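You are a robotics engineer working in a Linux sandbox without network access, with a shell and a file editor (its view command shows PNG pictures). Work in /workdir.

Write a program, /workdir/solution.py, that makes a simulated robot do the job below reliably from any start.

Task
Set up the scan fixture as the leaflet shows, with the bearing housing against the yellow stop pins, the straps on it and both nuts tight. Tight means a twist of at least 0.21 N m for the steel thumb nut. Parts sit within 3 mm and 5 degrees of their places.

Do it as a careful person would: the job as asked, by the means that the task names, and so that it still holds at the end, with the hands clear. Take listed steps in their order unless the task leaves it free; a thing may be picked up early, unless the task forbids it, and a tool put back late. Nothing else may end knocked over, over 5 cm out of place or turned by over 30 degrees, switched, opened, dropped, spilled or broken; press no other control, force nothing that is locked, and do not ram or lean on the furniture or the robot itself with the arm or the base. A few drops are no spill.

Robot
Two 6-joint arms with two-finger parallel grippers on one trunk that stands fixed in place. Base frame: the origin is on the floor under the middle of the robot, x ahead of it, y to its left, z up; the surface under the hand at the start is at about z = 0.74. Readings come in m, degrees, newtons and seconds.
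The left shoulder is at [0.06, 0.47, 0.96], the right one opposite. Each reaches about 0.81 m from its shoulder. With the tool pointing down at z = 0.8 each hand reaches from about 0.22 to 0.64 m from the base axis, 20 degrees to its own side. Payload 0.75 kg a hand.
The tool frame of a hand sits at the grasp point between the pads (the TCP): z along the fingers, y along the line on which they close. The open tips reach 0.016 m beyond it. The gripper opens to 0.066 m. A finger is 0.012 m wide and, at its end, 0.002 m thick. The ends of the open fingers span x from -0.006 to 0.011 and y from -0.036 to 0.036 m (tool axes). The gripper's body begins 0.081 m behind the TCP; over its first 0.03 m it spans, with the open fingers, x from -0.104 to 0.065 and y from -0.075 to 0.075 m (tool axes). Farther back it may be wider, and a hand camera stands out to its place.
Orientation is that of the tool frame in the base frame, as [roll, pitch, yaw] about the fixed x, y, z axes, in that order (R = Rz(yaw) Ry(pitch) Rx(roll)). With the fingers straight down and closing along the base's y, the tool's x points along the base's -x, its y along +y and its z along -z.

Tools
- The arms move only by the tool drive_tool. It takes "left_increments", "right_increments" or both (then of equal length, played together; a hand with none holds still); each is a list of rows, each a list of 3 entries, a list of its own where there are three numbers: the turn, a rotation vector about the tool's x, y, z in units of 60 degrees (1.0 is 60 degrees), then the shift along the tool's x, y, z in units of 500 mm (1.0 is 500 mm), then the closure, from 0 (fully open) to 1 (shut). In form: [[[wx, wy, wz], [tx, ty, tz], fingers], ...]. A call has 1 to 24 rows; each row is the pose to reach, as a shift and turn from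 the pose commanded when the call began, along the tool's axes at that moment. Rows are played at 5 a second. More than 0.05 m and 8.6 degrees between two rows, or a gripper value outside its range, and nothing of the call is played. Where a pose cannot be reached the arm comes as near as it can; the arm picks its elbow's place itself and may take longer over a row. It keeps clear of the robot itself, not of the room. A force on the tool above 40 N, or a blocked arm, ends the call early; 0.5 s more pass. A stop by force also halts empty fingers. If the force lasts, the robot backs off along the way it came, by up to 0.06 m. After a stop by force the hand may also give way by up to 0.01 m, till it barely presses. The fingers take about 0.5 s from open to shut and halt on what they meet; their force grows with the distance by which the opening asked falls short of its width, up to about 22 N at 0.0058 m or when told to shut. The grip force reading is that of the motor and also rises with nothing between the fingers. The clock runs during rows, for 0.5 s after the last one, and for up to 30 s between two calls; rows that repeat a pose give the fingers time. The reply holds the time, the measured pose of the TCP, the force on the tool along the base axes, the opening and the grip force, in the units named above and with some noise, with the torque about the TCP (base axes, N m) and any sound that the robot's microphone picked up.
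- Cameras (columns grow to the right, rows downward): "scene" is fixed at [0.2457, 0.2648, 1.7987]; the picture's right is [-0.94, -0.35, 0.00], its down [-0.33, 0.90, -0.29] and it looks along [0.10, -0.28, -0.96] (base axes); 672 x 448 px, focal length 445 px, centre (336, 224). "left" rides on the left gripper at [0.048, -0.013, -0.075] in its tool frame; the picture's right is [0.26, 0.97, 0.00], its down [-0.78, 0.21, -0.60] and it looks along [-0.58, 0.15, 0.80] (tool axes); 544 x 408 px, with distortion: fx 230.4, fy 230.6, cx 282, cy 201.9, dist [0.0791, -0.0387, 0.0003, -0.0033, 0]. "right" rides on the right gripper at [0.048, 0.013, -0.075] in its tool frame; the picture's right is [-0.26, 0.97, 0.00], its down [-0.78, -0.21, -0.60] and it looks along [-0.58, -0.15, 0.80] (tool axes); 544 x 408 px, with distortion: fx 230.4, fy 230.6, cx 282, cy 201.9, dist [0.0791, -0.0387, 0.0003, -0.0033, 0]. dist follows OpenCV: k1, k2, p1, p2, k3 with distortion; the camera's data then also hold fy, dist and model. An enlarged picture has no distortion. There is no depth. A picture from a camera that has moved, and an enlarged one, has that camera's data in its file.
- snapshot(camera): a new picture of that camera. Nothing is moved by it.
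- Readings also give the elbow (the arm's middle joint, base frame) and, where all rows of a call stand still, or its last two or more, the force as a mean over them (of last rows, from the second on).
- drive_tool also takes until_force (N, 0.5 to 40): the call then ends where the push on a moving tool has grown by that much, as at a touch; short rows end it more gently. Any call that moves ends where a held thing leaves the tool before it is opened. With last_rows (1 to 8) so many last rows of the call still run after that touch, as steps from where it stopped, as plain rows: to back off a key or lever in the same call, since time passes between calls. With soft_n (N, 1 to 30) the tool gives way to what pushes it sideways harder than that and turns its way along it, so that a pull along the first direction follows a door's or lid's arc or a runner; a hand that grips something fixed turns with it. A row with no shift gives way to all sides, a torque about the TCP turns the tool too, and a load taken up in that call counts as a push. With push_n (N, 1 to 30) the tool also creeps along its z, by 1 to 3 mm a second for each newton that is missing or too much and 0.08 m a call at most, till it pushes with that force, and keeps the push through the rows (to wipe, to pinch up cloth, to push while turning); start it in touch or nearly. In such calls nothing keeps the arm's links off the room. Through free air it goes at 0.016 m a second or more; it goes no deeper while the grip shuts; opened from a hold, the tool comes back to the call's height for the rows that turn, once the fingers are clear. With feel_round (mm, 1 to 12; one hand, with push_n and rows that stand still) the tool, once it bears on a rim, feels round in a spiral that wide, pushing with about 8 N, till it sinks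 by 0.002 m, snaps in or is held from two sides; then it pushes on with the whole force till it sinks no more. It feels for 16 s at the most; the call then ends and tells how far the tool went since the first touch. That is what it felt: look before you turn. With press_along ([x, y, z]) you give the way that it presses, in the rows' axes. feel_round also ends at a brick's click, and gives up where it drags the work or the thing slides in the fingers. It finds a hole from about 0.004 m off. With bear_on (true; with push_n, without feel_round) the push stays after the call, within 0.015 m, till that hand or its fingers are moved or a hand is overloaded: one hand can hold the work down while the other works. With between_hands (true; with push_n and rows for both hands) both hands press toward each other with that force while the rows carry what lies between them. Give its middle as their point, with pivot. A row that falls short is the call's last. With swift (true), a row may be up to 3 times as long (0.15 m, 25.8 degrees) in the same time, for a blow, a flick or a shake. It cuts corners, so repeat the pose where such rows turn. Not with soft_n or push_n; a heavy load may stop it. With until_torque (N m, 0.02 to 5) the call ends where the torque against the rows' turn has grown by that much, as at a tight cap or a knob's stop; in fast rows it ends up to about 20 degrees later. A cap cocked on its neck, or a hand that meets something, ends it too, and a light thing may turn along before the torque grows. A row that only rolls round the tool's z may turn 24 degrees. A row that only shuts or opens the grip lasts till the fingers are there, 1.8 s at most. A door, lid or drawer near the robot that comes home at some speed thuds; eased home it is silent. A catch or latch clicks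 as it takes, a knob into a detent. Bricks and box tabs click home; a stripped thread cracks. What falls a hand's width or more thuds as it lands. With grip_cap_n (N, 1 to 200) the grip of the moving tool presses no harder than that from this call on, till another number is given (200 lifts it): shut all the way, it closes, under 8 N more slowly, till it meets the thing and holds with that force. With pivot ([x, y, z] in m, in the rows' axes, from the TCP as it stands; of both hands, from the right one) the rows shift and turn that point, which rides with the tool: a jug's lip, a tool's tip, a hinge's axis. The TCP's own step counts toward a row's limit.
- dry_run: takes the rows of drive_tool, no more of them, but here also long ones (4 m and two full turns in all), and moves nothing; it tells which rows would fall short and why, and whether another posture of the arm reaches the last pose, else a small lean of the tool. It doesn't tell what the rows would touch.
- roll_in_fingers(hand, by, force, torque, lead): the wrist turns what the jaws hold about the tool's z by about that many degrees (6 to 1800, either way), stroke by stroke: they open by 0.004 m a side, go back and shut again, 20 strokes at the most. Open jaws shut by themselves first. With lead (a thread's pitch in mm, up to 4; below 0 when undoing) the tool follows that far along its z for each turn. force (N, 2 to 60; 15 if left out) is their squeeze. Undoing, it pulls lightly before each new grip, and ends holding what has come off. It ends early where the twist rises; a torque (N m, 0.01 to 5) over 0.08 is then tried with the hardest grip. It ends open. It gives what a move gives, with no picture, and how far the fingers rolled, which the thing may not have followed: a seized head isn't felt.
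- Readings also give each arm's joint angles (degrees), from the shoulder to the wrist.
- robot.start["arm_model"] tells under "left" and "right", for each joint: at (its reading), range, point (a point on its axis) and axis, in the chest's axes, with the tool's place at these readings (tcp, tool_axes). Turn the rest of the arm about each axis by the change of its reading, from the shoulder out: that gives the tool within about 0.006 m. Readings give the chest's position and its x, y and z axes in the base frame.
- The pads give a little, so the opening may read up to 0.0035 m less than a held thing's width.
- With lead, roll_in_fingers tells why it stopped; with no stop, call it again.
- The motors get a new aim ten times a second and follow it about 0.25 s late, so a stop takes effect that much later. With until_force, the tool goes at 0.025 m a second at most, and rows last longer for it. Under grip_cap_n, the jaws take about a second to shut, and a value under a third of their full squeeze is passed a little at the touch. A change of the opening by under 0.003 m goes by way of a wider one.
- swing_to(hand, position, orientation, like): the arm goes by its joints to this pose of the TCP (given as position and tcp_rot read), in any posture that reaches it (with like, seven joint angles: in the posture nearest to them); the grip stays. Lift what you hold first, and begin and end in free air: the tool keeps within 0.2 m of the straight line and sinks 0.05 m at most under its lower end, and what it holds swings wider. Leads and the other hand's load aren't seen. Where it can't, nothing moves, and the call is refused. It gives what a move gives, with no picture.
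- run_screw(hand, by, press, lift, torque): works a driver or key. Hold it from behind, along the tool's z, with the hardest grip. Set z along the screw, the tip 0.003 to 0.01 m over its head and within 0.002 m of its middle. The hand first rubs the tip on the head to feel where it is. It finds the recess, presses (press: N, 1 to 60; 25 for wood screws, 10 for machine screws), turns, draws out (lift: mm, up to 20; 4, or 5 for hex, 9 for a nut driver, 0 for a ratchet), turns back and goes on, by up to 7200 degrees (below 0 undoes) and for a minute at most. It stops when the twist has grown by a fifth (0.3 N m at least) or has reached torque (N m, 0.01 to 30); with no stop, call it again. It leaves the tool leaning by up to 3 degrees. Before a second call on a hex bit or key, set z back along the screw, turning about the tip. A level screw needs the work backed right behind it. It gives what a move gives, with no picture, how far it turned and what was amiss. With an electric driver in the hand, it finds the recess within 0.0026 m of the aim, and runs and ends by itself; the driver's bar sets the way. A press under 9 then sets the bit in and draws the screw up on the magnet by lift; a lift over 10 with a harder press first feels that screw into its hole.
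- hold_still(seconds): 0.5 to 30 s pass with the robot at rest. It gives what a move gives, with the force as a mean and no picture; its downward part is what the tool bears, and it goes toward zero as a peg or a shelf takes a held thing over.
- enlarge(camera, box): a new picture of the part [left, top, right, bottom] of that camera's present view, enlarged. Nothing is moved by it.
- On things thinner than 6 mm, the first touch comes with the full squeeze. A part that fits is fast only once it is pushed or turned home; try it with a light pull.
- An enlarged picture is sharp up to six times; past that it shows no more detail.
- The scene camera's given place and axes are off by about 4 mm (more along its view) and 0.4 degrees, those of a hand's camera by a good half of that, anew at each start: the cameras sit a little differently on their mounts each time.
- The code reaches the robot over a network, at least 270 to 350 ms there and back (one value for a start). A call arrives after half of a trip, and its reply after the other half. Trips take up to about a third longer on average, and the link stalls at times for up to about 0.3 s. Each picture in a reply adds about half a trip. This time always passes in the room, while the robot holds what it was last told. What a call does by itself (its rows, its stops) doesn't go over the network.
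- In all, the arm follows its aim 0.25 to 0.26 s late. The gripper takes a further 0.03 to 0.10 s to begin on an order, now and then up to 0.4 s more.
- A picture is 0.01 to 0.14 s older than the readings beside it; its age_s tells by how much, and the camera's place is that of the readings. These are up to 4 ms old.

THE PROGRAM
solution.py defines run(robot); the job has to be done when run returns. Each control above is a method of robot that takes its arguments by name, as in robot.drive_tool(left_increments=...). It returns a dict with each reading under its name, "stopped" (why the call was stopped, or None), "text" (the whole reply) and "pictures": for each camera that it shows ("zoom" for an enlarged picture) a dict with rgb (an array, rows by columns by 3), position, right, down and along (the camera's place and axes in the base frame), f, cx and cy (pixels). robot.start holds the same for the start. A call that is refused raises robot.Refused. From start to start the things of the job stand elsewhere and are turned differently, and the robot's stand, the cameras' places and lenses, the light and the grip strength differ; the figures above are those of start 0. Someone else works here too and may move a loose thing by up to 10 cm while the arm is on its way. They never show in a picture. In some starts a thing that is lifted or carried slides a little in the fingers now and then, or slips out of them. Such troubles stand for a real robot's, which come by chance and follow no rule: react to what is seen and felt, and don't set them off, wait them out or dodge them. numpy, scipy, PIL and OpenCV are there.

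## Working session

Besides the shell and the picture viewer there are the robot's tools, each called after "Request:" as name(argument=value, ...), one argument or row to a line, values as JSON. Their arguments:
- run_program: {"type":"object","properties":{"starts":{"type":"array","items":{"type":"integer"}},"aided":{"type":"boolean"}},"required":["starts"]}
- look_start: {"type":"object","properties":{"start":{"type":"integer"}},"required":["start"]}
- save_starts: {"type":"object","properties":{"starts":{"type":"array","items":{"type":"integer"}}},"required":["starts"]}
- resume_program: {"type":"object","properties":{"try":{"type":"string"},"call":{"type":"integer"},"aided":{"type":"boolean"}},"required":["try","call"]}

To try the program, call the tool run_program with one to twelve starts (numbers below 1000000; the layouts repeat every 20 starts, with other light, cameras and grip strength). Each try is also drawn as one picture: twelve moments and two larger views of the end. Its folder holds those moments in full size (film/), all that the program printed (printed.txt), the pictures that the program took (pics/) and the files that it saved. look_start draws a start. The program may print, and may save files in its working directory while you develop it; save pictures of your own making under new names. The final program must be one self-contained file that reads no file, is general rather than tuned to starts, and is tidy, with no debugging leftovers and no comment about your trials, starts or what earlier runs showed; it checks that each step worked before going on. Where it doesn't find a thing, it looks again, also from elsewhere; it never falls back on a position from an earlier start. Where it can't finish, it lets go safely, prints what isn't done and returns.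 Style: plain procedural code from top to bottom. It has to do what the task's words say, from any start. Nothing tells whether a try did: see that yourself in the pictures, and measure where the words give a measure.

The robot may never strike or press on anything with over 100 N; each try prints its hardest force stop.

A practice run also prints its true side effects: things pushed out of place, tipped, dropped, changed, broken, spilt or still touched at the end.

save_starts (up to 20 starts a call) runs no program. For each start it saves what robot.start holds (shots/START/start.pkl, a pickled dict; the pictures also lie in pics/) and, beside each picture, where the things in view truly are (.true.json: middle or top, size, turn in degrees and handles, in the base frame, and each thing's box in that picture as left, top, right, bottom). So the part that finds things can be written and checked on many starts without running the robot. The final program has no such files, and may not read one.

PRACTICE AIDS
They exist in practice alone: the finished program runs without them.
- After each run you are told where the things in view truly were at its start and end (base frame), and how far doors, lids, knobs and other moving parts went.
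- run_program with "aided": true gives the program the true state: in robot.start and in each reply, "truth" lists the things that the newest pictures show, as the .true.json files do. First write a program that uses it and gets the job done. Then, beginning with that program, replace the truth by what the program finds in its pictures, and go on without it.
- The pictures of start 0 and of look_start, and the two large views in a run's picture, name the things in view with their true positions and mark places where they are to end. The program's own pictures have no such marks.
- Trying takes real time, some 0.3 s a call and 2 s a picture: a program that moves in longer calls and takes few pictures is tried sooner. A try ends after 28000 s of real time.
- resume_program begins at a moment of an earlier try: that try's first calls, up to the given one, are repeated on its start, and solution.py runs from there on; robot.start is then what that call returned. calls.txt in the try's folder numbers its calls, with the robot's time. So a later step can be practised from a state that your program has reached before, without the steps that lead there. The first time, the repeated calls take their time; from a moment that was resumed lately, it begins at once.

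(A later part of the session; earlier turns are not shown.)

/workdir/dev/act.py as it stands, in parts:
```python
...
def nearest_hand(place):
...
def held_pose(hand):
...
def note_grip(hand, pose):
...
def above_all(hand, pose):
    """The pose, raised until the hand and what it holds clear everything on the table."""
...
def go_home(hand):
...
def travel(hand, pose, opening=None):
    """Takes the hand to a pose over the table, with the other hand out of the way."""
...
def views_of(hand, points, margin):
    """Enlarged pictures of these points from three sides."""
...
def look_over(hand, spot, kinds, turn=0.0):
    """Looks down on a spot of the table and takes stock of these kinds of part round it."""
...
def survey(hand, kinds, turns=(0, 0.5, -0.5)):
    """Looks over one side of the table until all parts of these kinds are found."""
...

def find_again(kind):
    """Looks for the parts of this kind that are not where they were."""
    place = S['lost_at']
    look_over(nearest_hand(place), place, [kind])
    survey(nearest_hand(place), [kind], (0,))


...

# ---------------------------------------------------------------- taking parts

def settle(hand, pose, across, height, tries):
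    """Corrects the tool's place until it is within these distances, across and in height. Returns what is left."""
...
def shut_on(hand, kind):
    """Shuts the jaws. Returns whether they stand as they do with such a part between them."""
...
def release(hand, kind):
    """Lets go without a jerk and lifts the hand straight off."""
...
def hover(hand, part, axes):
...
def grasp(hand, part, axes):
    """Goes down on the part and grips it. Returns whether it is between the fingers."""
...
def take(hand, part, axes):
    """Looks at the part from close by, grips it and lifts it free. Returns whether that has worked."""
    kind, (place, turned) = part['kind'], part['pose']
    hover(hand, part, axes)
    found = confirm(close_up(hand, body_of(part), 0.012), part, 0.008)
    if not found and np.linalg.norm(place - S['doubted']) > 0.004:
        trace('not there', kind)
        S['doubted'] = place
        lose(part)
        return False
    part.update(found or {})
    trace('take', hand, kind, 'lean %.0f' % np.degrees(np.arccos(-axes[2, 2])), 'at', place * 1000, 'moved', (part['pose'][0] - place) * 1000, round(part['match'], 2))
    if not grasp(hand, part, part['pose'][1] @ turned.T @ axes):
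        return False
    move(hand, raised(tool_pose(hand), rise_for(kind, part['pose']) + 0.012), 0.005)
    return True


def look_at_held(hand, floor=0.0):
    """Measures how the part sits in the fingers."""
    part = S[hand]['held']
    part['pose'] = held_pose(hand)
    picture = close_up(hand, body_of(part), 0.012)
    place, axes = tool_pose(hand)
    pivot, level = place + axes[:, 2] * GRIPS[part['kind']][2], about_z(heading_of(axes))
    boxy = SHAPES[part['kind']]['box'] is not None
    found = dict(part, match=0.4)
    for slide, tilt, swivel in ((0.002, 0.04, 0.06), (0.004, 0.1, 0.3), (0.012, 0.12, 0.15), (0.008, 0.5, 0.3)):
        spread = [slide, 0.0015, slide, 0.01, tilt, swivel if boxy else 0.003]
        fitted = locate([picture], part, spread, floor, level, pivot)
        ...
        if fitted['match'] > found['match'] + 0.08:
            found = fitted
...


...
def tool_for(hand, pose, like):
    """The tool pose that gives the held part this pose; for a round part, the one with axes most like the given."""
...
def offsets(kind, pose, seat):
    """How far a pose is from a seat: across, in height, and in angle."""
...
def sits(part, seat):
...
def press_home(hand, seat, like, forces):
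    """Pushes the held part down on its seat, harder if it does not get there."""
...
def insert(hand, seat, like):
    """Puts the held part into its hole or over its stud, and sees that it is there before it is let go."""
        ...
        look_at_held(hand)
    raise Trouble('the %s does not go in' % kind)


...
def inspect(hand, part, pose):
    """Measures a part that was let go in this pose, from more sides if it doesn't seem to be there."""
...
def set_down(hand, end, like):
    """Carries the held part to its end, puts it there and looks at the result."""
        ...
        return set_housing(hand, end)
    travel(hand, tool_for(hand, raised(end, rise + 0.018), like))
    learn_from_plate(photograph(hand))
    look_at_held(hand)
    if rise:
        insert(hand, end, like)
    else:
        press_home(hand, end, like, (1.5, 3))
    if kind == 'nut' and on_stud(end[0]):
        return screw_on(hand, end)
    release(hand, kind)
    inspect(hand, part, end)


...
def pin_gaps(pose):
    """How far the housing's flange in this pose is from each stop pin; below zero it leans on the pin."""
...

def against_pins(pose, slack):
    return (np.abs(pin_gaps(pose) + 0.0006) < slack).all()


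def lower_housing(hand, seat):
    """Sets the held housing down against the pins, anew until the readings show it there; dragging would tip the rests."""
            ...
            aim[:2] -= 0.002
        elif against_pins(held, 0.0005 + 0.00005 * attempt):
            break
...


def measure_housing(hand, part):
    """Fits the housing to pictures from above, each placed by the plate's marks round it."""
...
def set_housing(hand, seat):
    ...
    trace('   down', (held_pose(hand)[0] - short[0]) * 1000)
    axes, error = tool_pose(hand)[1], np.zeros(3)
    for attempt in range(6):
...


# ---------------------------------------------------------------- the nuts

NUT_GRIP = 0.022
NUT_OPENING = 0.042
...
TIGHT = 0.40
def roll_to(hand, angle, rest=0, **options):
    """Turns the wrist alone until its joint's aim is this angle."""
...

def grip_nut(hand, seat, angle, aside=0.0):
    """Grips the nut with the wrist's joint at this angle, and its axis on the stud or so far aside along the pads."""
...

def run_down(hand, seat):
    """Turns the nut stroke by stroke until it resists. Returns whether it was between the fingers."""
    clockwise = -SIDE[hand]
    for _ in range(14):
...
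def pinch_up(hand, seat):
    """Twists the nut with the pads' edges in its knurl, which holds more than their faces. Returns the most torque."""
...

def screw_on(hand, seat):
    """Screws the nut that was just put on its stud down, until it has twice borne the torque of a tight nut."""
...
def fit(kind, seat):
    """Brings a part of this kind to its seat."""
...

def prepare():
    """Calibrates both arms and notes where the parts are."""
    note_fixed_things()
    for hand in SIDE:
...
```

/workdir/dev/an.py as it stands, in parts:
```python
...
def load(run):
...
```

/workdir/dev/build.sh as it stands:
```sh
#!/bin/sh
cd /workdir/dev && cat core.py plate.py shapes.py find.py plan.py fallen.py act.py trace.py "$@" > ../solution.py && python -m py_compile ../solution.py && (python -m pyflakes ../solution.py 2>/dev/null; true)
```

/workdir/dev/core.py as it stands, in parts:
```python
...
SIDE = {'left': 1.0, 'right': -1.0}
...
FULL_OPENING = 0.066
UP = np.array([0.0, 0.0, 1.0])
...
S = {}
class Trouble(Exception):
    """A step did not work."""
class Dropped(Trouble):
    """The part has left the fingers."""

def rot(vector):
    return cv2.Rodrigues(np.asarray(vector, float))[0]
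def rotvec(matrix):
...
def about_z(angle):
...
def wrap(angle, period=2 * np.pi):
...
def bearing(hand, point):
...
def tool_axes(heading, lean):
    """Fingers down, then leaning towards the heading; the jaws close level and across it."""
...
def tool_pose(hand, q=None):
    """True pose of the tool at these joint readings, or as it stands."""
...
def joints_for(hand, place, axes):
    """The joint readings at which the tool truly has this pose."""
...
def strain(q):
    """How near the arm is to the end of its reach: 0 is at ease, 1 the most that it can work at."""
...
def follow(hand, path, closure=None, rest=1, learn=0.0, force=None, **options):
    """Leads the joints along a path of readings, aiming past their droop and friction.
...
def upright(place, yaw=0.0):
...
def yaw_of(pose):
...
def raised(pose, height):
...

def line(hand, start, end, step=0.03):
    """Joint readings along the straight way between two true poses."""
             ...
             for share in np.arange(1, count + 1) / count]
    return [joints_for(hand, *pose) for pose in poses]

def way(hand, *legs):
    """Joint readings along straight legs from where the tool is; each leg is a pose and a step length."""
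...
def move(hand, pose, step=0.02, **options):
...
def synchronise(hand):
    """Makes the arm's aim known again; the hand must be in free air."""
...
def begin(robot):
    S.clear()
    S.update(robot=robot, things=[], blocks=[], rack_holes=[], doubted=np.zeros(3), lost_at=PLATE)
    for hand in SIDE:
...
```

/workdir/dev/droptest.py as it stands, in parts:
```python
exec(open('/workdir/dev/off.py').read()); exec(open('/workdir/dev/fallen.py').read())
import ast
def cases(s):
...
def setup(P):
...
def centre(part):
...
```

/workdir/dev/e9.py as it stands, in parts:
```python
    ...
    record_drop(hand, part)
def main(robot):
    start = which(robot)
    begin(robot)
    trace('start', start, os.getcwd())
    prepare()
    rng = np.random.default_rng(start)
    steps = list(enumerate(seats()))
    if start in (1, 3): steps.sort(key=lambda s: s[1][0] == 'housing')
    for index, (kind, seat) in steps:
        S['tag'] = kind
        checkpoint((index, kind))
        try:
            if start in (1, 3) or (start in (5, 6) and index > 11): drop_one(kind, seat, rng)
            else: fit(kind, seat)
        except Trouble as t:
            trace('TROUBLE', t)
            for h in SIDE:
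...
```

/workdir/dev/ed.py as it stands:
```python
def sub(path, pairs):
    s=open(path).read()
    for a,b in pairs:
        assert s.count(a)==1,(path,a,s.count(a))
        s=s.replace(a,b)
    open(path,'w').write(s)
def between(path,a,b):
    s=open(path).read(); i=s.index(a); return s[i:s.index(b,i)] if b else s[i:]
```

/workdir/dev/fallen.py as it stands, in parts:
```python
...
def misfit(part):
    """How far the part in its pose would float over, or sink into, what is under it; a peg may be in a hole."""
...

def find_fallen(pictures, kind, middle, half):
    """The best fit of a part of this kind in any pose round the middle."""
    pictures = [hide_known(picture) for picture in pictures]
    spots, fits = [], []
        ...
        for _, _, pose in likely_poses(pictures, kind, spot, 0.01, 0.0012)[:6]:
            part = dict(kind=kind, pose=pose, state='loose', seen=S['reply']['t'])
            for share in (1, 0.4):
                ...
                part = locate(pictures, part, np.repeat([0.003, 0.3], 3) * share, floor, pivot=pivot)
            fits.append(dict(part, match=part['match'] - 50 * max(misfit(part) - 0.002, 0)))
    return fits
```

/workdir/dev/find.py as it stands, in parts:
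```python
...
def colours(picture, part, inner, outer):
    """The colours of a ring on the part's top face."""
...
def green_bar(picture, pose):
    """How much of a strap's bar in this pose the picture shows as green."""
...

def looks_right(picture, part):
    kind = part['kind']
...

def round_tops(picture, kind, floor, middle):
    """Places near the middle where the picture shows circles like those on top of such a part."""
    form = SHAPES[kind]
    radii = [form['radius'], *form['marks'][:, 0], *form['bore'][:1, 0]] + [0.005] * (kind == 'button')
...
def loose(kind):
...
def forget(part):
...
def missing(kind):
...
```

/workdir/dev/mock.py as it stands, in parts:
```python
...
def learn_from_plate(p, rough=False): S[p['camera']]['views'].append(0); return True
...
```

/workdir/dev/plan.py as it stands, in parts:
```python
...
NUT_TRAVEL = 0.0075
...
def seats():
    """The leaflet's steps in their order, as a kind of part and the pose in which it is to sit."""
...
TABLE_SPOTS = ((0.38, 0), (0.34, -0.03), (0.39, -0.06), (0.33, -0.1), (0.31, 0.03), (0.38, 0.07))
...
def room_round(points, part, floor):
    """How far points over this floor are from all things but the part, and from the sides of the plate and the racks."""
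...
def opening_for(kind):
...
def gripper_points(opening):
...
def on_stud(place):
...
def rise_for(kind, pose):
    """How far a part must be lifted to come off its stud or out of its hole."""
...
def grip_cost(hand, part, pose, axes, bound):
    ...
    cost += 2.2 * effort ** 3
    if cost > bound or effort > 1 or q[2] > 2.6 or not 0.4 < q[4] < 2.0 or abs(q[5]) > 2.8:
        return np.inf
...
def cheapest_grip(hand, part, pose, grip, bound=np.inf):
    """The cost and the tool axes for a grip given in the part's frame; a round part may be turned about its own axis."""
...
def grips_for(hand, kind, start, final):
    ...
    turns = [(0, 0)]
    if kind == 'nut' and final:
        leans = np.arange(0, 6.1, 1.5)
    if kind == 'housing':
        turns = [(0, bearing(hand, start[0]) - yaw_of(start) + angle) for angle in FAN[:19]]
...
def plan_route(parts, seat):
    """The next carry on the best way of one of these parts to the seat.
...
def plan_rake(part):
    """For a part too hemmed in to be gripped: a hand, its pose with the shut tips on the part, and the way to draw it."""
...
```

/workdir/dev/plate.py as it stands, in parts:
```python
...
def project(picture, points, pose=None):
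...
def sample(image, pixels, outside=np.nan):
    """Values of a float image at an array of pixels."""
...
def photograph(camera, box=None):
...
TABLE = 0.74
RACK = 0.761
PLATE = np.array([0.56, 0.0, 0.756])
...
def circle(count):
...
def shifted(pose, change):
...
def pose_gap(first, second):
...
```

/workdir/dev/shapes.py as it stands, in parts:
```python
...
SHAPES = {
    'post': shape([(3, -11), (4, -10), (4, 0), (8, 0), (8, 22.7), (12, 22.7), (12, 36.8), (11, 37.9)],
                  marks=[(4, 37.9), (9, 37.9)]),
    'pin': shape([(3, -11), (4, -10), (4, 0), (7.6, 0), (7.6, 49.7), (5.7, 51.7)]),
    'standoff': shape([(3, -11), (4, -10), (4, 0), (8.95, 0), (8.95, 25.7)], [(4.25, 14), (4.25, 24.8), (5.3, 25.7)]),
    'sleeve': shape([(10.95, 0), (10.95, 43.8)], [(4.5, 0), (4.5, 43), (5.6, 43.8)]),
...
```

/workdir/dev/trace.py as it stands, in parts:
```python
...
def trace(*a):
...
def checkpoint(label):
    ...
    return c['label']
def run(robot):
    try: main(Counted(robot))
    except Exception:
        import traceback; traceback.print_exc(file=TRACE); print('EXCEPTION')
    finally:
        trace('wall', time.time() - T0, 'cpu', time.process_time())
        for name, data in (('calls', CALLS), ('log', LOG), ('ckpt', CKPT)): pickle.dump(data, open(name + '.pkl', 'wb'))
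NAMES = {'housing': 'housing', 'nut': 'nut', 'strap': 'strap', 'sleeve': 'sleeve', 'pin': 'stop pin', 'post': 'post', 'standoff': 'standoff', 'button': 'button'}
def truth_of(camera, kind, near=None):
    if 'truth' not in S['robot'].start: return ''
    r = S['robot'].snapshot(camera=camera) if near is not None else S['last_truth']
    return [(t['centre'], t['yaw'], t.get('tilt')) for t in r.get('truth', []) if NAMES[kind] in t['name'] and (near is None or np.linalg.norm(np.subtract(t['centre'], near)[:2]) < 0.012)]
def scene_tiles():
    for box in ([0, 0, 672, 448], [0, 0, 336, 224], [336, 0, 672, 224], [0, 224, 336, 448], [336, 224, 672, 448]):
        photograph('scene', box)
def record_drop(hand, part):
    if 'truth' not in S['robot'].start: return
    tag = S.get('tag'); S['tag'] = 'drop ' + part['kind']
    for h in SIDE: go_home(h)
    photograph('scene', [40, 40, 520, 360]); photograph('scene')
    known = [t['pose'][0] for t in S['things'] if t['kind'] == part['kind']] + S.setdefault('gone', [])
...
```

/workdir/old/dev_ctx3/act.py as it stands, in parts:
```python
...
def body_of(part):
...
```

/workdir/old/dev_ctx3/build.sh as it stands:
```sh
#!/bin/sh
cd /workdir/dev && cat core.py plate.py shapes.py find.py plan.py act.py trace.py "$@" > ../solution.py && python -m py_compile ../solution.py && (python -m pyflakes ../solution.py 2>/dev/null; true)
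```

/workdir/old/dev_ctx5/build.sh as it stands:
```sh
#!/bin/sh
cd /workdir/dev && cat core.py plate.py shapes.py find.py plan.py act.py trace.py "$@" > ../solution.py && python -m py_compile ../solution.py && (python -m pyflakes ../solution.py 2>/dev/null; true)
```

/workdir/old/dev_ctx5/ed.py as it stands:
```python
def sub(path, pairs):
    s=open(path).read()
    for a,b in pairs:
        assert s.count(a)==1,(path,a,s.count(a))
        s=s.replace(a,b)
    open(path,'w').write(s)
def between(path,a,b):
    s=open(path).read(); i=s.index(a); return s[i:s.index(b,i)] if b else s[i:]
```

```bash
cd /workdir/dev; python - <<'E'
from ed import *
# ---- colours
sub('find.py',[
(between('find.py',"def looks_right(picture, part):","\n\ndef round_tops"),
'''def has_hue(kind, colour):
    red, green, blue = colour
    hues = {'standoff': red > 1.4 * green, 'pin': blue < 0.6 * green and green > 0.65 * red, 'strap': green > 1.2 * red}
    return hues.get(kind, colour.min() > 0.65 * colour.max())


def looks_right(picture, part):
    """Whether the top of a standing part has the colours of its kind."""
    kind = part['kind']
    inner, outer = {'post': (0.0052, 0.008), 'pin': (0, 0.006), 'button': (0, 0.004), 'standoff': (0.006, 0.008),
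                    'housing': (0.018, 0.02)}.get(kind, (0.0065, 0.01))
    face, middle = colours(picture, part, inner, outer), colours(picture, part, 0, 0.0025)
    if kind == 'post':
        return middle.mean() > 1.3 * face.mean()
    marks = {'standoff': middle.max() < 0.8 * face[0], 'pin': True, 'strap': green_bar(picture, part['pose']) > 0.6,
             'sleeve': middle.mean() < face.mean() < 0.55 * picture['bright']}
    return has_hue(kind, face) and marks.get(kind, face.mean() > 0.3 * picture['bright'])
''')])
sub('fallen.py',[
('''def find_fallen(pictures, kind, middle, half):
    """The best fit of a part of this kind in any pose round the middle."""
''','''def body_colour(pictures, part):
    form, (place, axes) = SHAPES[part['kind']], part['pose']
    points = circle(8) * 0.65 * form['radius'] + UP * form['top'] * np.linspace(0.2, 1, 5)[:, None, None]
    values = [sample(picture['image'], project(picture, place + points.reshape(-1, 3) @ axes.T), 0) for picture in pictures]
    return np.median(np.vstack(values), 0) + 3


def find_fallen(pictures, kind, middle, half):
    """The best fit of a part of this kind in any pose round the middle."""
'''),
("part = dict(kind=kind, pose=pose, state='loose', seen=S['reply']['t'])","part = dict(kind=kind, pose=pose, state='loose', seen=S['reply']['t'], fallen=True)"),
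('''            fits.append(dict(part, match=part['match'] - 50 * max(misfit(part) - 0.002, 0)))
    return fits
''','''            doubt = 50 * max(misfit(part) - 0.002, 0) + 0.25 * (not has_hue(kind, body_colour(pictures, part)))
            fits.append(dict(part, match=part['match'] - doubt))
    return max(fits, key=lambda fit: fit['match'])
''')])
E
cat > /tmp/huetest.py <<'E'
exec(open('/workdir/dev/droptest.py').read().split("if __name__")[0])
for s in '1356':
    for t,kind,truth,P in cases(s):
        P=setup(P); c=np.array(truth['centre'])+[0.0022,0,0]
        fits=pickle.load(open(f'/tmp/fits_{s}_{round(t)}.pkl','rb')); f=max(fits,key=lambda f:f['match'])
        far=[g for g in fits if np.linalg.norm(centre(g)-c)>0.02]; g=max(far,key=lambda f:f['match']) if far else f
        print(s,round(t),kind,'%.2f'%f['match'],body_colour(P,f).round(),has_hue(kind,body_colour(P,f)),'| far %.2f'%g['match'],body_colour(P,g).round(),has_hue(kind,body_colour(P,g)),'bright %.0f'%P[0]['bright'])
E
python /tmp/huetest.py
```

```text
1 125 standoff 0.69 [121.  40.  36.] True | far 0.25 [118. 104.  89.] False bright 140
1 168 standoff 0.84 [119.  38.  33.] True | far 0.78 [133.  41.  36.] True bright 124
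1 209 standoff 0.84 [118.  39.  34.] True | far 0.76 [126.  40.  35.] True bright 154
1 253 button 0.63 [78. 73. 71.] True | far 0.32 [61. 57. 55.] True bright 99
1 297 button 0.69 [107.  99.  95.] True | far 0.24 [122.  98.  79.] False bright 138
1 337 button 0.70 [110. 102.  98.] True | far 0.41 [119.  41.  36.] False bright 136
1 378 pin 0.70 [145. 117.  32.] True | far 0.34 [78. 70. 39.] True bright 132
1 419 pin 0.82 [151. 123.  34.] True | far 0.38 [72. 62. 33.] True bright 134
1 461 pin 0.85 [138. 111.  28.] True | far 0.34 [59. 53. 30.] True bright 111
1 528 sleeve 0.76 [37. 36. 36.] True | far 0.44 [41. 40. 36.] True bright 110
1 578 strap 0.74 [41. 77. 50.] True | far 0.51 [41. 77. 49.] True bright 119
1 699 post 0.69 [152. 149. 142.] True | far 0.26 [133. 130. 122.] True bright 143
1 742 post 0.75 [87. 86. 81.] True | far 0.32 [65. 54. 23.] False bright 117
1 783 post 0.76 [49. 48. 48.] True | far 0.29 [56. 53. 43.] True bright 129
1 823 post 0.91 [145. 143. 136.] True | far 0.56 [139. 113.  84.] False bright 131
1 865 housing 0.54 [47. 44. 42.] True | far 0.13 [91. 86. 82.] True bright 127
3 120 standoff 0.58 [76. 26. 25.] True | far 0.25 [66. 59. 55.] False bright 131
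3 163 standoff 0.61 [130.  40.  32.] True | far 0.61 [130.  40.  32.] True bright 136
3 203 standoff 0.61 [131.  47.  34.] True | far 0.61 [131.  47.  34.] True bright 136
3 246 button 0.52 [121. 110. 104.] True | far 0.37 [72. 28. 17.] False bright 159
3 289 button 0.55 [122. 111. 105.] True | far 0.55 [122. 111. 105.] True bright 148
3 330 button 0.48 [113. 100.  89.] True | far 0.44 [132.  41.  36.] False bright 131
3 371 pin 0.62 [175. 132.  35.] True | far 0.25 [165. 130.  49.] True bright 155
3 414 pin 0.50 [176. 132.  33.] True | far 0.34 [126. 102.  52.] True bright 129
3 456 pin 0.48 [188. 142.  29.] True | far 0.38 [98. 79. 43.] True bright 150
3 527 sleeve 0.68 [46. 41. 39.] True | far 0.19 [49. 43. 42.] True bright 135
3 615 strap 0.58 [ 54. 100.  59.] True | far 0.31 [ 58. 105.  63.] True bright 144
3 720 post 0.57 [138. 125. 114.] True | far 0.32 [124. 105.  83.] True bright 140
3 766 post 0.70 [146. 128. 116.] True | far 0.25 [139.  99.  38.] False bright 139
3 807 post 0.77 [175. 157. 145.] True | far 0.77 [175. 157. 145.] True bright 157
3 849 housing 0.49 [56. 51. 48.] True | far 0.18 [98. 92. 87.] True bright 150
5 667 strap 0.75 [ 59. 111.  72.] True | far 0.46 [63. 55. 46.] False bright 158
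5 722 strap 0.75 [49. 92. 60.] True | far 0.50 [49. 92. 60.] True bright 137
5 819 post 0.77 [175. 167. 161.] True | far 0.52 [139. 129. 123.] True bright 149
5 888 post 0.77 [183. 176. 168.] True | far 0.26 [139. 128. 113.] True bright 143
5 928 post 0.72 [193. 186. 181.] True | far 0.49 [181. 168. 153.] True bright 176
6 888 strap 0.76 [ 59. 122.  81.] True | far 0.51 [ 63. 125.  83.] True bright 190
6 943 strap 0.79 [ 62. 111.  77.] True | far 0.57 [ 61. 109.  77.] True bright 183
6 1037 post 0.81 [113. 112. 105.] True | far 0.81 [113. 112. 105.] True bright 200
6 1084 post 0.83 [72. 73. 76.] True | far 0.83 [72. 73. 76.] True bright 191
6 1125 post 0.79 [69. 71. 74.] True | far 0.26 [119. 116. 104.] True bright 165
6 1166 post 0.79 [156. 156. 150.] True | far 0.78 [131. 128. 119.] True bright 185
```

```bash
cd /workdir/dev; python - <<'E'
from ed import *
sub('core.py',[
('''def rot(vector):''','''class Stuck(Trouble):
    """The part cannot be seated as it is held."""


def rot(vector):'''),
("doubted=np.zeros(3), lost_at=PLATE)","doubted=np.zeros(3), lost_at=PLATE, lost=False)")])
sub('plan.py',[('''    if kind == 'nut' and final:
        leans = np.arange(0, 6.1, 1.5)
''','')])
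sub('act.py',[
(between('act.py',"def find_again(kind):","\n\n# ---------------------------------------------------------------- taking parts"),
'''def search(kind, centre):
    """Looks for a part that may lie in any pose, in widening rings round a place."""
    spots = np.vstack([[0, 0, 0], circle(6) * 0.12, circle(12) * 0.23]) + np.r_[centre[:2], RACK]
    best = dict(match=0.0)
    for count, spot in enumerate(np.clip(spots, [0.28, -0.55, 0], [0.72, 0.55, 1])):
        pictures = views_of(nearest_hand(spot), spot[None], 0.14 if kind == 'housing' else 0.08)
        part = find_fallen(pictures, kind, spot, 0.075)
        trace('search', kind, spot * 1000, part['pose'][0] * 1000, round(part['match'], 2))
        if part['match'] > 0.33:
            body = body_of(part)
            part = find_fallen(views_of(nearest_hand(body.mean(0)), body, 0.025), kind, body.mean(0), 0.02)
            trace('   closer', part['pose'][0] * 1000, part['pose'][1][:, 2], round(part['match'], 2), truth_of(None, kind))
            best = max(best, part, key=lambda fit: fit['match'])
        if best['match'] > max(0.58 - 0.025 * count, 0.42):
            S['things'].append(best)
            return


def find_again(kind):
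    """Looks for a part of this kind that is not where it was."""
    place, S['lost'] = S['lost_at'], False
    look_over(nearest_hand(place), place, [kind])
    if missing(kind):
        search(kind, place)
    for hand in sorted(SIDE, key=lambda hand: hand != nearest_hand(place)):
        survey(hand, [kind], (0,))


def lose(part):
    S.update(lost=True, lost_at=part['pose'][0])
    forget(part)
'''),
('''    if not grasp(hand, part, part['pose'][1] @ turned.T @ axes):
        return False
''','''    if not grasp(hand, part, part['pose'][1] @ turned.T @ axes):
        if not found or part.get('fallen'):
            lose(part)
        return False
'''),
('''def look_at_held(hand''','''def rake(part):
    """Draws a part that cannot be gripped where it lies into the open with the shut fingertips."""
    hand, pose, stroke = plan_rake(part)
    trace('rake', hand, pose[0] * 1000, stroke * 1000)
    travel(hand, raised(pose, 0.03), 0.0)
    move(hand, raised(pose, 0.006), 0.005, learn=0.3)
    settle(hand, raised(pose, 0.006), 0.0015, 0.0015, 3)
    place, axes = raised(pose, -0.003)
    follow(hand, way(hand, ((place, axes), 0.002), ((place + stroke, axes), 0.003)))
    move(hand, raised(tool_pose(hand), 0.04), 0.008)
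    lose(part)


def look_at_held(hand'''),
("raise Trouble('the %s does not go in' % kind)","raise Stuck('the %s does not go in' % kind)"),
('''    travel(hand, tool_for(hand, raised(end, rise + 0.018), like))
    learn_from_plate(photograph(hand))
    look_at_held(hand)
    if rise:
        insert(hand, end, like)
    else:
        press_home(hand, end, like, (1.5, 3))
    if kind == 'nut' and on_stud(end[0]):
        return screw_on(hand, end)
    release(hand, kind)
    inspect(hand, part, end)
''','''    gripped = S[hand]['grip'][1]
    travel(hand, tool_for(hand, raised(end, rise + 0.018), like))
    learn_from_plate(photograph(hand))
    look_at_held(hand)
    if np.linalg.norm(rotvec(S[hand]['grip'][1] @ gripped.T)) > 0.2:
        like = cheapest_grip(hand, part, end, S[hand]['grip'][1].T)[1]
        if like is None:
            raise Stuck('the %s has turned in the fingers' % kind)
        travel(hand, tool_for(hand, raised(end, rise + 0.018), like))
    if rise:
        insert(hand, end, like)
    else:
        press_home(hand, end, like, (1.5, 3))
    release(hand, kind)
    inspect(hand, part, end)


def lay_down(hand):
    """Lays the held part on the freest spot of the table as it is held, and lets go of it."""
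    part, (place, axes) = S[hand]['held'], tool_pose(hand)
    spots = [part['origin']] if part['kind'] == 'housing' else np.insert(TABLE_SPOTS, 2, TABLE, axis=1)
    spot = max(spots, key=lambda spot: room_round(spot[None], part, TABLE))
    axes = about_z(bearing(hand, spot) - bearing(hand, place)) @ axes
    body = body_of(dict(part, pose=S[hand]['grip'])) @ axes.T
    lowest = min(body[:, 2].min(), (gripper_points(FULL_OPENING) @ axes.T)[:, 2].min() - 0.002)
    pose = np.r_[spot[:2] - body.mean(0)[:2], TABLE - lowest], axes
    try:
        travel(hand, raised(pose, 0.02))
        move(hand, pose, 0.003)
    except Dropped:
        pass
    part['pose'] = held_pose(hand)
    release(hand, part['kind'])
    lose(part)
'''),
('''def against_pins(pose, slack):
    return (np.abs(pin_gaps(pose) + 0.0006) < slack).all()
''','''def against_pins(pose, play, lean):
    return -lean < pin_gaps(pose).min() and pin_gaps(pose).max() < play
'''),
("elif against_pins(held, 0.0005 + 0.00005 * attempt):","elif against_pins(held, -0.0001 + 0.00005 * attempt, 0.0012 + 0.00005 * attempt):"),
(between('act.py',"    axes, error = tool_pose(hand)[1], np.zeros(3)","\n\n# ---------------------------------------------------------------- the nuts"),
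'''    axes, error = tool_pose(hand)[1], np.zeros(6)
    for attempt in range(9):
        believed = lower_housing(hand, seat)
        release(hand, 'housing')
        part['pose'] = upright(np.r_[believed[0][:2], seat[0][2]], yaw_of(believed))
        measure_housing(hand, part)
        if part['match'] < 0.5:
            return lose(part)
        if against_pins(part['pose'], 0.0007 + 0.0001 * attempt, 0.002 + 0.0001 * attempt):
            return part.update(state='set')
        error += 0.4 * pose_gap(part['pose'], believed) * [1, 1, 0, 0, 0, 1]
        hover(hand, part, axes)
        if not grasp(hand, part, axes):
            return
        look_at_held(hand)
        note_grip(hand, shifted(upright(held_pose(hand)[0], yaw_of(held_pose(hand))), error))
    raise Trouble('the housing does not come to lie against the pins')
'''),
("NUT_GRIP = 0.022","NUT_GRIP = 0.0235"),
(between('act.py',"def grip_nut(hand","\n\ndef run_down"),
'''def nut_pose(hand, seat, angle, aside=0.0):
    """The tool pose on the nut with the wrist's joint at this angle; the hand leans a little if the reach needs it."""
    for lean in np.radians(np.arange(6)):
        axes = tool_axes(bearing(hand, seat[0]), lean) @ about_z(-SIDE[hand] * angle)
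        pose = seat[0] + UP * (NUT_GRIP - 0.012) - axes @ [-aside, 0, 0.012], axes
        if strain(joints_for(hand, *pose)) < 0.65:
            break
    return pose


def grip_nut(hand, seat, angle, aside=0.0):
    """Turns the open hand over the nut and grips it, with its axis on the stud or so far aside along the pads."""
    pose = nut_pose(hand, seat, angle, aside)
    move(hand, raised(tool_pose(hand), max(pose[0][2] + 0.022 - tool_pose(hand)[0][2], 0)), 0.01)
    synchronise(hand)
    roll_to(hand, joints_for(hand, *pose)[5])
    follow(hand, way(hand, (raised(pose, 0.02), 0.005), (pose, 0.005)), learn=0.3)
    settle(hand, pose, 0.0012, 0.0015, 5)
    return shut_on(hand, 'nut')
'''),
(between('act.py',"def screw_on(hand","\n\ndef prepare"),
'''def tighten(nut):
    """Screws a nut that sits on its stud down, until it has twice borne the torque of a tight nut."""
    hand, seat = nearest_hand(nut['pose'][0]), raised(nut['pose'], -NUT_TRAVEL)
    travel(hand, raised(nut_pose(hand, seat, 0), 0.03), NUT_OPENING)
    torques = [0.0]
    while len(torques) < 12 and sum(torque >= TIGHT for torque in torques) < 2:
        if max(torques[-2:]) < 0.2 and not run_down(hand, seat) and len(torques) > 3:
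            break
        torques.append(pinch_up(hand, seat))
    release(hand, 'nut')
    inspect(hand, nut, seat)
    if max(torques) < TIGHT - 0.07 or nut['pose'][0][2] > seat[0][2] + 0.004:
        raise Trouble('the nut does not screw down tight')
    strap = next(thing for thing in S['things'] if thing['kind'] == 'strap' and nearest_hand(thing['pose'][0]) == hand)
    seat = strap['pose']
    inspect(hand, strap, seat)
    trace('   strap', np.degrees(offsets('strap', strap['pose'], seat)[2]), truth_of(hand, 'strap', seat[0] + seat[1][:, 0] * 0.019))
    if offsets('strap', strap['pose'], seat)[2] > np.radians(5.5):
        raise Trouble('the strap has turned under its nut')


# ---------------------------------------------------------------- the job

def carry(part, hand, take_axes, put_axes, end):
    """Takes a part to its end. If it slips out or cannot be seated, it is left to be looked for."""
    part.setdefault('origin', part['pose'][0])
    try:
        if take(hand, part, take_axes):
            set_down(hand, end, put_axes)
    except Dropped as drop:
        trace('DROPPED', drop, held_pose(hand)[0] * 1000)
        part['pose'] = held_pose(hand)
        release(hand, part['kind'])
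        if part['kind'] != 'housing' and np.linalg.norm((part['pose'][0] - end[0])[:2]) < 0.01:
            inspect(hand, part, end)
        else:
            lose(part)
        checkpoint((part['kind'], 'dropped'))
    except Stuck as stuck:
        trace('STUCK', stuck)
        lay_down(hand)


def fit(kind, seat):
    """Brings a part of this kind to its seat, and returns it."""
    for _ in range(20):
        if S['lost'] or not loose(kind):
            find_again(kind)
        parts = [part for part in loose(kind) if part.get('fallen')] or loose(kind)
        if not parts:
            raise Trouble('a %s cannot be found' % kind)
        if kind == 'housing':
            yaw = yaw_of(parts[0]['pose'])
            seat = upright(seat[0], yaw - wrap(yaw, np.pi / 2))
        route = plan_route(parts, seat)
        if not route:
            rake(parts[0])
            continue
        part = route[0]
        carry(*route)
        if part['state'] == 'set' or (part['pose'] is seat and sits(part, seat)):
            part['state'] = 'set'
            return part
    raise Trouble('the %s could not be set' % kind)
'''),
])
open('act.py','a').write('''

def withdraw():
    """Lays down what the hands still hold and takes them clear of the work."""
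    for hand in sorted(SIDE, key=lambda hand: S[hand]['home']):
        if S[hand]['held']:
            lay_down(hand)
        go_home(hand)
''')
open('main.py','w').write('''

def run(robot):
    begin(robot)
    steps = seats()
    try:
        prepare()
        while steps:
            part = fit(*steps[0])
            if part['kind'] == 'nut':
                tighten(part)
            steps.pop(0)
    except (Trouble, robot.Refused) as trouble:
        print('Stopped: %s.' % trouble)
        print('Not done: %s.' % ', '.join('%s at (%.2f, %.2f)' % (kind, *seat[0][:2]) for kind, seat in steps))
    try:
        withdraw()
    except (Trouble, robot.Refused) as trouble:
        print('Not done: taking the hands clear (%s).' % trouble)
''')
open('e10.py','w').write('''def main(robot):
    begin(robot)
    trace('start', os.getcwd())
    prepare()
    try:
        for index, (kind, seat) in enumerate(seats()):
            S['tag'] = kind
            checkpoint((index, kind))
            part = fit(kind, seat)
            if kind == 'nut':
                checkpoint((index, 'tighten'))
                tighten(part)
    except Trouble as t:
        trace('TROUBLE', t); print('TROUBLE', t)
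    withdraw()
''')
sub('trace.py',[(between('trace.py','def scene_tiles',None),'')])
E
./build.sh e10.py; cd ..; timeout 500 python dev/mock.py 0 2>&1 | tail; tail -30 /tmp/mock/trace.txt | cut -c1-200
```

```text
JOINTS standoff [ 29.38  17.25 113.71  68.64   8.41 -76.3 ]
JOINTS standoff [ 31.04  19.45 109.87  52.73   7.75 -58.64]
JOINTS standoff [ 32.7   21.64 106.04  36.83   7.09 -40.99]
JOINTS standoff [ 34.12  24.01 101.78  22.29   8.11 -24.95]
t 1315.5999999999988 min q5 0.12373218424852697
1238.4    in hand [0. 0. 0.] [0. 0. 0.] 0.9
1241.9    miss [-0.01 -0.02 -0.05]
1244.8    fed [-0.01 -0.02 -3.05] [0, 0, 0]
1247.1    pressed [-0.01 -0.02 -0.56] [0, 0, 0]
1247.1    in hand [0. 0. 0.] [0. 0. 0.] 0.9
1247.1    held off [ 0.03 -0.56  0.01]
1252.1    sits [0. 0. 0.] [0. 0. 0.] 0.9
1252.1 == checkpoint 20 (18, 'post') call 598
1256.8 take right post lean 27 at [ 394.92 -202.5   761.01] moved [0. 0. 0.] 0.9
1260.1    miss [-0.02 -0.01 -0.01]
1261.2    shut 23.0
1268.2    in hand [0. 0. 0.] [0. 0. 0.] 0.9
1271.7    miss [-0.01 -0.   -0.01]
1274.6    fed [-0.02 -0.   -3.01] [0, 0, 0]
1276.9    pressed [-0.02 -0.01 -0.52] [0, 0, 0]
1276.9    in hand [0. 0. 0.] [0. 0. 0.] 0.9
1276.9    held off [ 0.02 -0.52  0.01]
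1281.9    sits [0. 0. 0.] [0. 0. 0.] 0.9
1281.9 == checkpoint 21 (19, 'post') call 613
1286.4 take right post lean 0 at [ 381.38 -248.74  761.  ] moved [0. 0. 0.] 0.9
1289.7    miss [-0.02 -0.01 -0.01]
1290.8    shut 23.0
1297.4    in hand [0. 0. 0.] [0. 0. 0.] 0.9
1300.9    miss [-0.01 -0.01  0.  ]
1303.8    fed [-0.01 -0.01 -3.  ] [0, 0, 0]
1306.1    pressed [-0.01 -0.01 -0.51] [0, 0, 0]
1306.1    in hand [0. 0. 0.] [0. 0. 0.] 0.9
1306.1    held off [ 0.02 -0.51  0.  ]
1311.1    sits [0. 0. 0.] [0. 0. 0.] 0.9
1315.6 wall 43.115068674087524 cpu 43.423753498
```

```bash
cd /workdir/dev; python - <<'E'
from ed import *
sub('core.py',[
('''def line(hand, start, end, step=0.03):''','''def with_bent_wrist(hand, place, axes):
    """Joint readings for a pose, with the fingers turned down as far as it takes to keep the wrist from straightening."""
    for tilt in np.arange(0, 0.6, 0.02):
        q = joints_for(hand, place, rot(about_z(bearing(hand, place))[:, 1] * tilt) @ axes)
        if q[4] > 0.28 and abs(q[3]) < 2.6:
            break
    return q


def line(hand, start, end, step=0.03):'''),
("return [joints_for(hand, *pose) for pose in poses]","return [with_bent_wrist(hand, *pose) for pose in poses]")])
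sub('plan.py',[("not 0.4 < q[4] < 2.0 or abs(q[5]) > 2.8","not 0.4 < q[4] < 2.0 or abs(q[3]) > 2.2 or abs(q[5]) > 2.8")])
E
./build.sh e10.py; cd ..; for s in 0 2; do (timeout 500 python dev/mock.py $s 2>&1 | tail -5; ) ; done;  grep "take\|TROUB" /tmp/mock/trace.txt | cut -c1-100
python - <<'E'
import pickle,numpy as np
for s in (7,11,28,29,32,36):
    C=pickle.load(open(f'/workdir/runs/018_start{s}/calls.pkl','rb')); q=np.degrees([c['q'] for c in C]); print(s,q.min(0).round(),q.max(0).round())
E
```

```text
t 1314.5999999999988 min q5 0.2744896837043036
t 1251.5999999999983 min q5 0.28496321488703436
  72.2 take right standoff lean 45 at [385.43 145.22 761.  ] moved [0. 0. 0.] 0.9
 107.7 take left standoff lean 33 at [410.21 238.38 761.  ] moved [0. 0. 0.] 0.9
 137.7 take left standoff lean 18 at [397.79 191.83 761.01] moved [0. 0. 0.] 0.9
 173.2 take right button lean 39 at [337.34 158.24 761.02] moved [0. 0. 0.] 0.9
 206.7 take left button lean 30 at [361.75 251.24 761.01] moved [0. 0. 0.] 0.9
 236.3 take left button lean 15 at [349.46 204.76 761.  ] moved [0. 0. 0.] 0.9
 268.8 take right pin lean 3 at [ 412.33 -243.69  761.03] moved [0. 0. 0.] 0.9
 303.3 take left pin lean 45 at [480. -80. 756.] moved [0. 0. 0.] 0.9
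 337.0 take right pin lean 6 at [ 397.21 -198.06  761.02] moved [0. 0. 0.] 0.9
 371.5 take left pin lean 24 at [480. -40. 756.] moved [0. 0. 0.] 0.9
 406.2 take right pin lean 45 at [ 427.57 -289.4   761.03] moved [0. 0. 0.] 0.9
 438.1 take right sleeve lean 0 at [ 557.93 -290.49  740.03] moved [0. 0. 0.] 0.9
 468.0 take left sleeve lean 6 at [380.   0. 740.] moved [0. 0. 0.] 0.9
 503.5 take right sleeve lean 12 at [ 618.02 -200.09  740.01] moved [0. 0. 0.] 0.9
 538.6 take left housing lean 30 at [630.14 325.19 740.02] moved [0. 0. 0.] 0.9
 579.5 take right strap lean 0 at [ 557.6  -198.82  740.06] moved [0. 0. 0.] 0.9
 610.2 take left strap lean 6 at [310.  30. 740.] moved [0. 0. 0.] 0.9
 644.1 take right strap lean 30 at [ 689.73 -340.2   739.97] moved [0. 0. 0.] 0.9
 678.6 take right nut lean 0 at [ 615.15 -349.42  739.98] moved [0. 0. 0.] 0.9
 710.0 take left nut lean 3 at [340. -30. 740.] moved [0. 0. 0.] 0.9
 924.3 take right nut lean 33 at [ 712.67 -290.37  740.  ] moved [0. 0. 0.] 0.9
1125.2 take left post lean 48 at [ 349.72 -213.88  761.  ] moved [0. 0. 0.] 0.9
1160.3 take right post lean 45 at [ 395.28 -350.74  761.02] moved [0. 0. 0.] 0.9
1192.4 take right post lean 27 at [ 364.92 -259.51  761.  ] moved [0. 0. 0.] 0.9
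1222.2 take right post lean 0 at [ 380.11 -305.12  761.01] moved [0. 0. 0.] 0.9
7 [   7.  -23.   26. -130.   19. -150.] [ 67.  68. 142. 103. 105. 157.]
11 [   8.  -21.   25. -130.   18. -149.] [ 64.  70. 139.  54. 107. 164.]
28 [   2.  -22.   29.  -94.   23. -157.] [ 67.  71. 146. 117. 101. 152.]
29 [   5.  -21.   27.  -90.   24. -158.] [ 65.  68. 145. 132. 102. 151.]
32 [   7.  -21.   17.  -77.   24. -150.] [ 65.  69. 146. 130. 103. 150.]
36 [   8.  -22.   20. -131.   16. -158.] [ 66.  69. 141. 130. 102. 157.]
```

```bash
cd /workdir; head -2 runs/018_start28/trace.txt; tail -1 runs/018_start28/trace.txt | cut -c1-200
```

```text
   0.0 start None /workdir/runs/018_start28
   5.9 fingers left 0.58 [-0.11 -1.68 -1.59]
1458.9 wall 1875.737843990326 cpu 59.266874996
```

```bash
cd /workdir/dev; cat > e10.py <<'E'
START = int(os.getcwd().split('start')[-1]) if 'start' in os.getcwd() else 0
RNG = np.random.default_rng(START)
CHANCE = {'standoff': 0.2, 'button': 0.3, 'pin': 0.2, 'sleeve': 0.3, 'housing': 0.15, 'strap': 0.4, 'nut': 0.5, 'post': 0.25}
_set_down = set_down
def set_down(hand, end, like):
    part = S[hand]['held']; kind = part['kind']
    if 1000 <= START < 2000 and not part.get('fallen') and RNG.random() < CHANCE[kind] and S.setdefault('dropped', []).count(kind) < 1:
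        S['dropped'].append(kind)
        pose = tool_for(hand, raised(end, rise_for(kind, end) + 0.018), like)
        path = way(hand, (above_all(hand, tool_pose(hand)), 0.02), (above_all(hand, pose), 0.04))
        k = RNG.integers(1, max(len(path) - 1, 2))
        follow(hand, path[:k])
        S[hand].update(held=None)
        follow(hand, path[k:k + 1], 1 - opening_for(kind) / FULL_OPENING)
        raise Dropped('INJECTED ' + kind)
    return _set_down(hand, end, like)
def main(robot):
    begin(robot)
    trace('start', os.getcwd())
    prepare()
    skip = False
    for index, (kind, seat) in enumerate(seats()):
        if skip and kind != 'post': continue
        try:
            S['tag'] = kind
            checkpoint((index, kind))
            part = fit(kind, seat)
            if kind == 'nut':
                checkpoint((index, 'tighten'))
                tighten(part)
        except Trouble as t:
            trace('TROUBLE', t); print('TROUBLE', t)
            skip = kind != 'nut'
            if 'found' in str(t): break
            for h in SIDE:
                if S[h]['held']: lay_down(h)
    withdraw()
E
./build.sh e10.py; mkdir -p /tmp/mock; cd ..; timeout 500 python dev/mock.py 0 "START=1001; search=lambda k,c: S['things'].append(dict(kind=k,pose=(np.array([0.36,-0.02,0.7476+0.003*(k=='sleeve')]),about_y(np.pi/2)) if k not in ('strap','housing','nut') else upright([0.6,0.3 if k=='housing' else -0.3,0.74]),state='loose',seen=0,match=0.9,fallen=True)); CHANCE={k:1 for k in CHANCE}" 2>&1 | tail -5; grep "take\|TROUB\|DROP\|Error\|rake" /tmp/mock/trace.txt | cut -c1-100 | head -30
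```

```text
t 1580.500000000001 min q5 0.27448664626622893
  74.1 take left standoff lean 45 at [402.75 201.99 761.01] moved [0. 0. 0.] 0.9
  84.8 DROPPED INJECTED standoff [476.75 126.25 860.99]
 102.5 take right standoff lean 2 at [360.  -20.  747.6] moved [0. 0. 0.] 0.9
 129.0 take right standoff lean 34 at [ 330.   -100.    748.95] moved [0. 0. 0.] 0.9
 167.0 take left standoff lean 33 at [441.24 290.32 761.02] moved [0. 0. 0.] 0.9
 197.4 take left standoff lean 18 at [422.14 246.06 761.  ] moved [0. 0. 0.] 0.9
 227.0 take left button lean 39 at [376.26 266.78 761.01] moved [0. 0. 0.] 0.9
 237.1 DROPPED INJECTED button [376.24 266.73 859.01]
 254.2 take right button lean 2 at [360.  -20.  747.6] moved [0. 0. 0.] 0.9
 280.9 take right button lean 38 at [ 330. -100.  748.] moved [0. 0. 0.] 0.9
 318.3 take left button lean 30 at [357.05 222.94 761.  ] moved [0. 0. 0.] 0.9
 348.1 take left button lean 15 at [395.48 310.66 761.02] moved [0. 0. 0.] 0.9
 380.8 take right pin lean 3 at [ 415.95 -309.08  761.02] moved [0. 0. 0.] 0.9
 391.7 DROPPED INJECTED pin [ 447.97 -194.55  861.05]
 408.2 take left pin lean 10 at [360.  -20.  747.6] moved [0. 0. 0.] 0.9
 436.5 take left pin lean 38 at [380.   70.  747.6] moved [0. 0. 0.] 0.9
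 472.9 take right pin lean 6 at [ 429.27 -263.39  761.03] moved [0. 0. 0.] 0.9
 507.6 take left pin lean 24 at [480. -40. 756.] moved [0. 0. 0.] 0.9
 541.7 take right pin lean 45 at [ 442.79 -217.12  761.04] moved [0. 0. 0.] 0.9
 573.0 take right sleeve lean 0 at [ 551.65 -260.69  740.02] moved [0. 0. 0.] 0.9
 583.3 DROPPED INJECTED sleeve [ 508.72 -195.51  850.07]
 600.2 take left sleeve lean 6 at [360.  -20.  750.6] moved [0. 0. 0.] 0.9
 628.3 take left sleeve lean 34 at [310.    30.   750.95] moved [0. 0. 0.] 0.9
 667.1 take right sleeve lean 6 at [ 544.68 -216.19  740.02] moved [0. 0. 0.] 0.9
 701.8 take left housing lean 30 at [598.3  292.95 739.98] moved [0. 0. 0.] 0.9
 712.9 DROPPED INJECTED housing [570.1   74.06 849.93]
 724.9 take left housing lean 30 at [600. 300. 740.] moved [0. 0. 0.] 0.9
 765.6 take right strap lean 21 at [ 621.61 -189.42  739.98] moved [0. 0. 0.] 0.9
 775.3 DROPPED INJECTED strap [ 621.56 -189.42  830.43]
 787.7 take right strap lean 0 at [ 600. -300.  740.] moved [0. 0. 0.] 0.9
```

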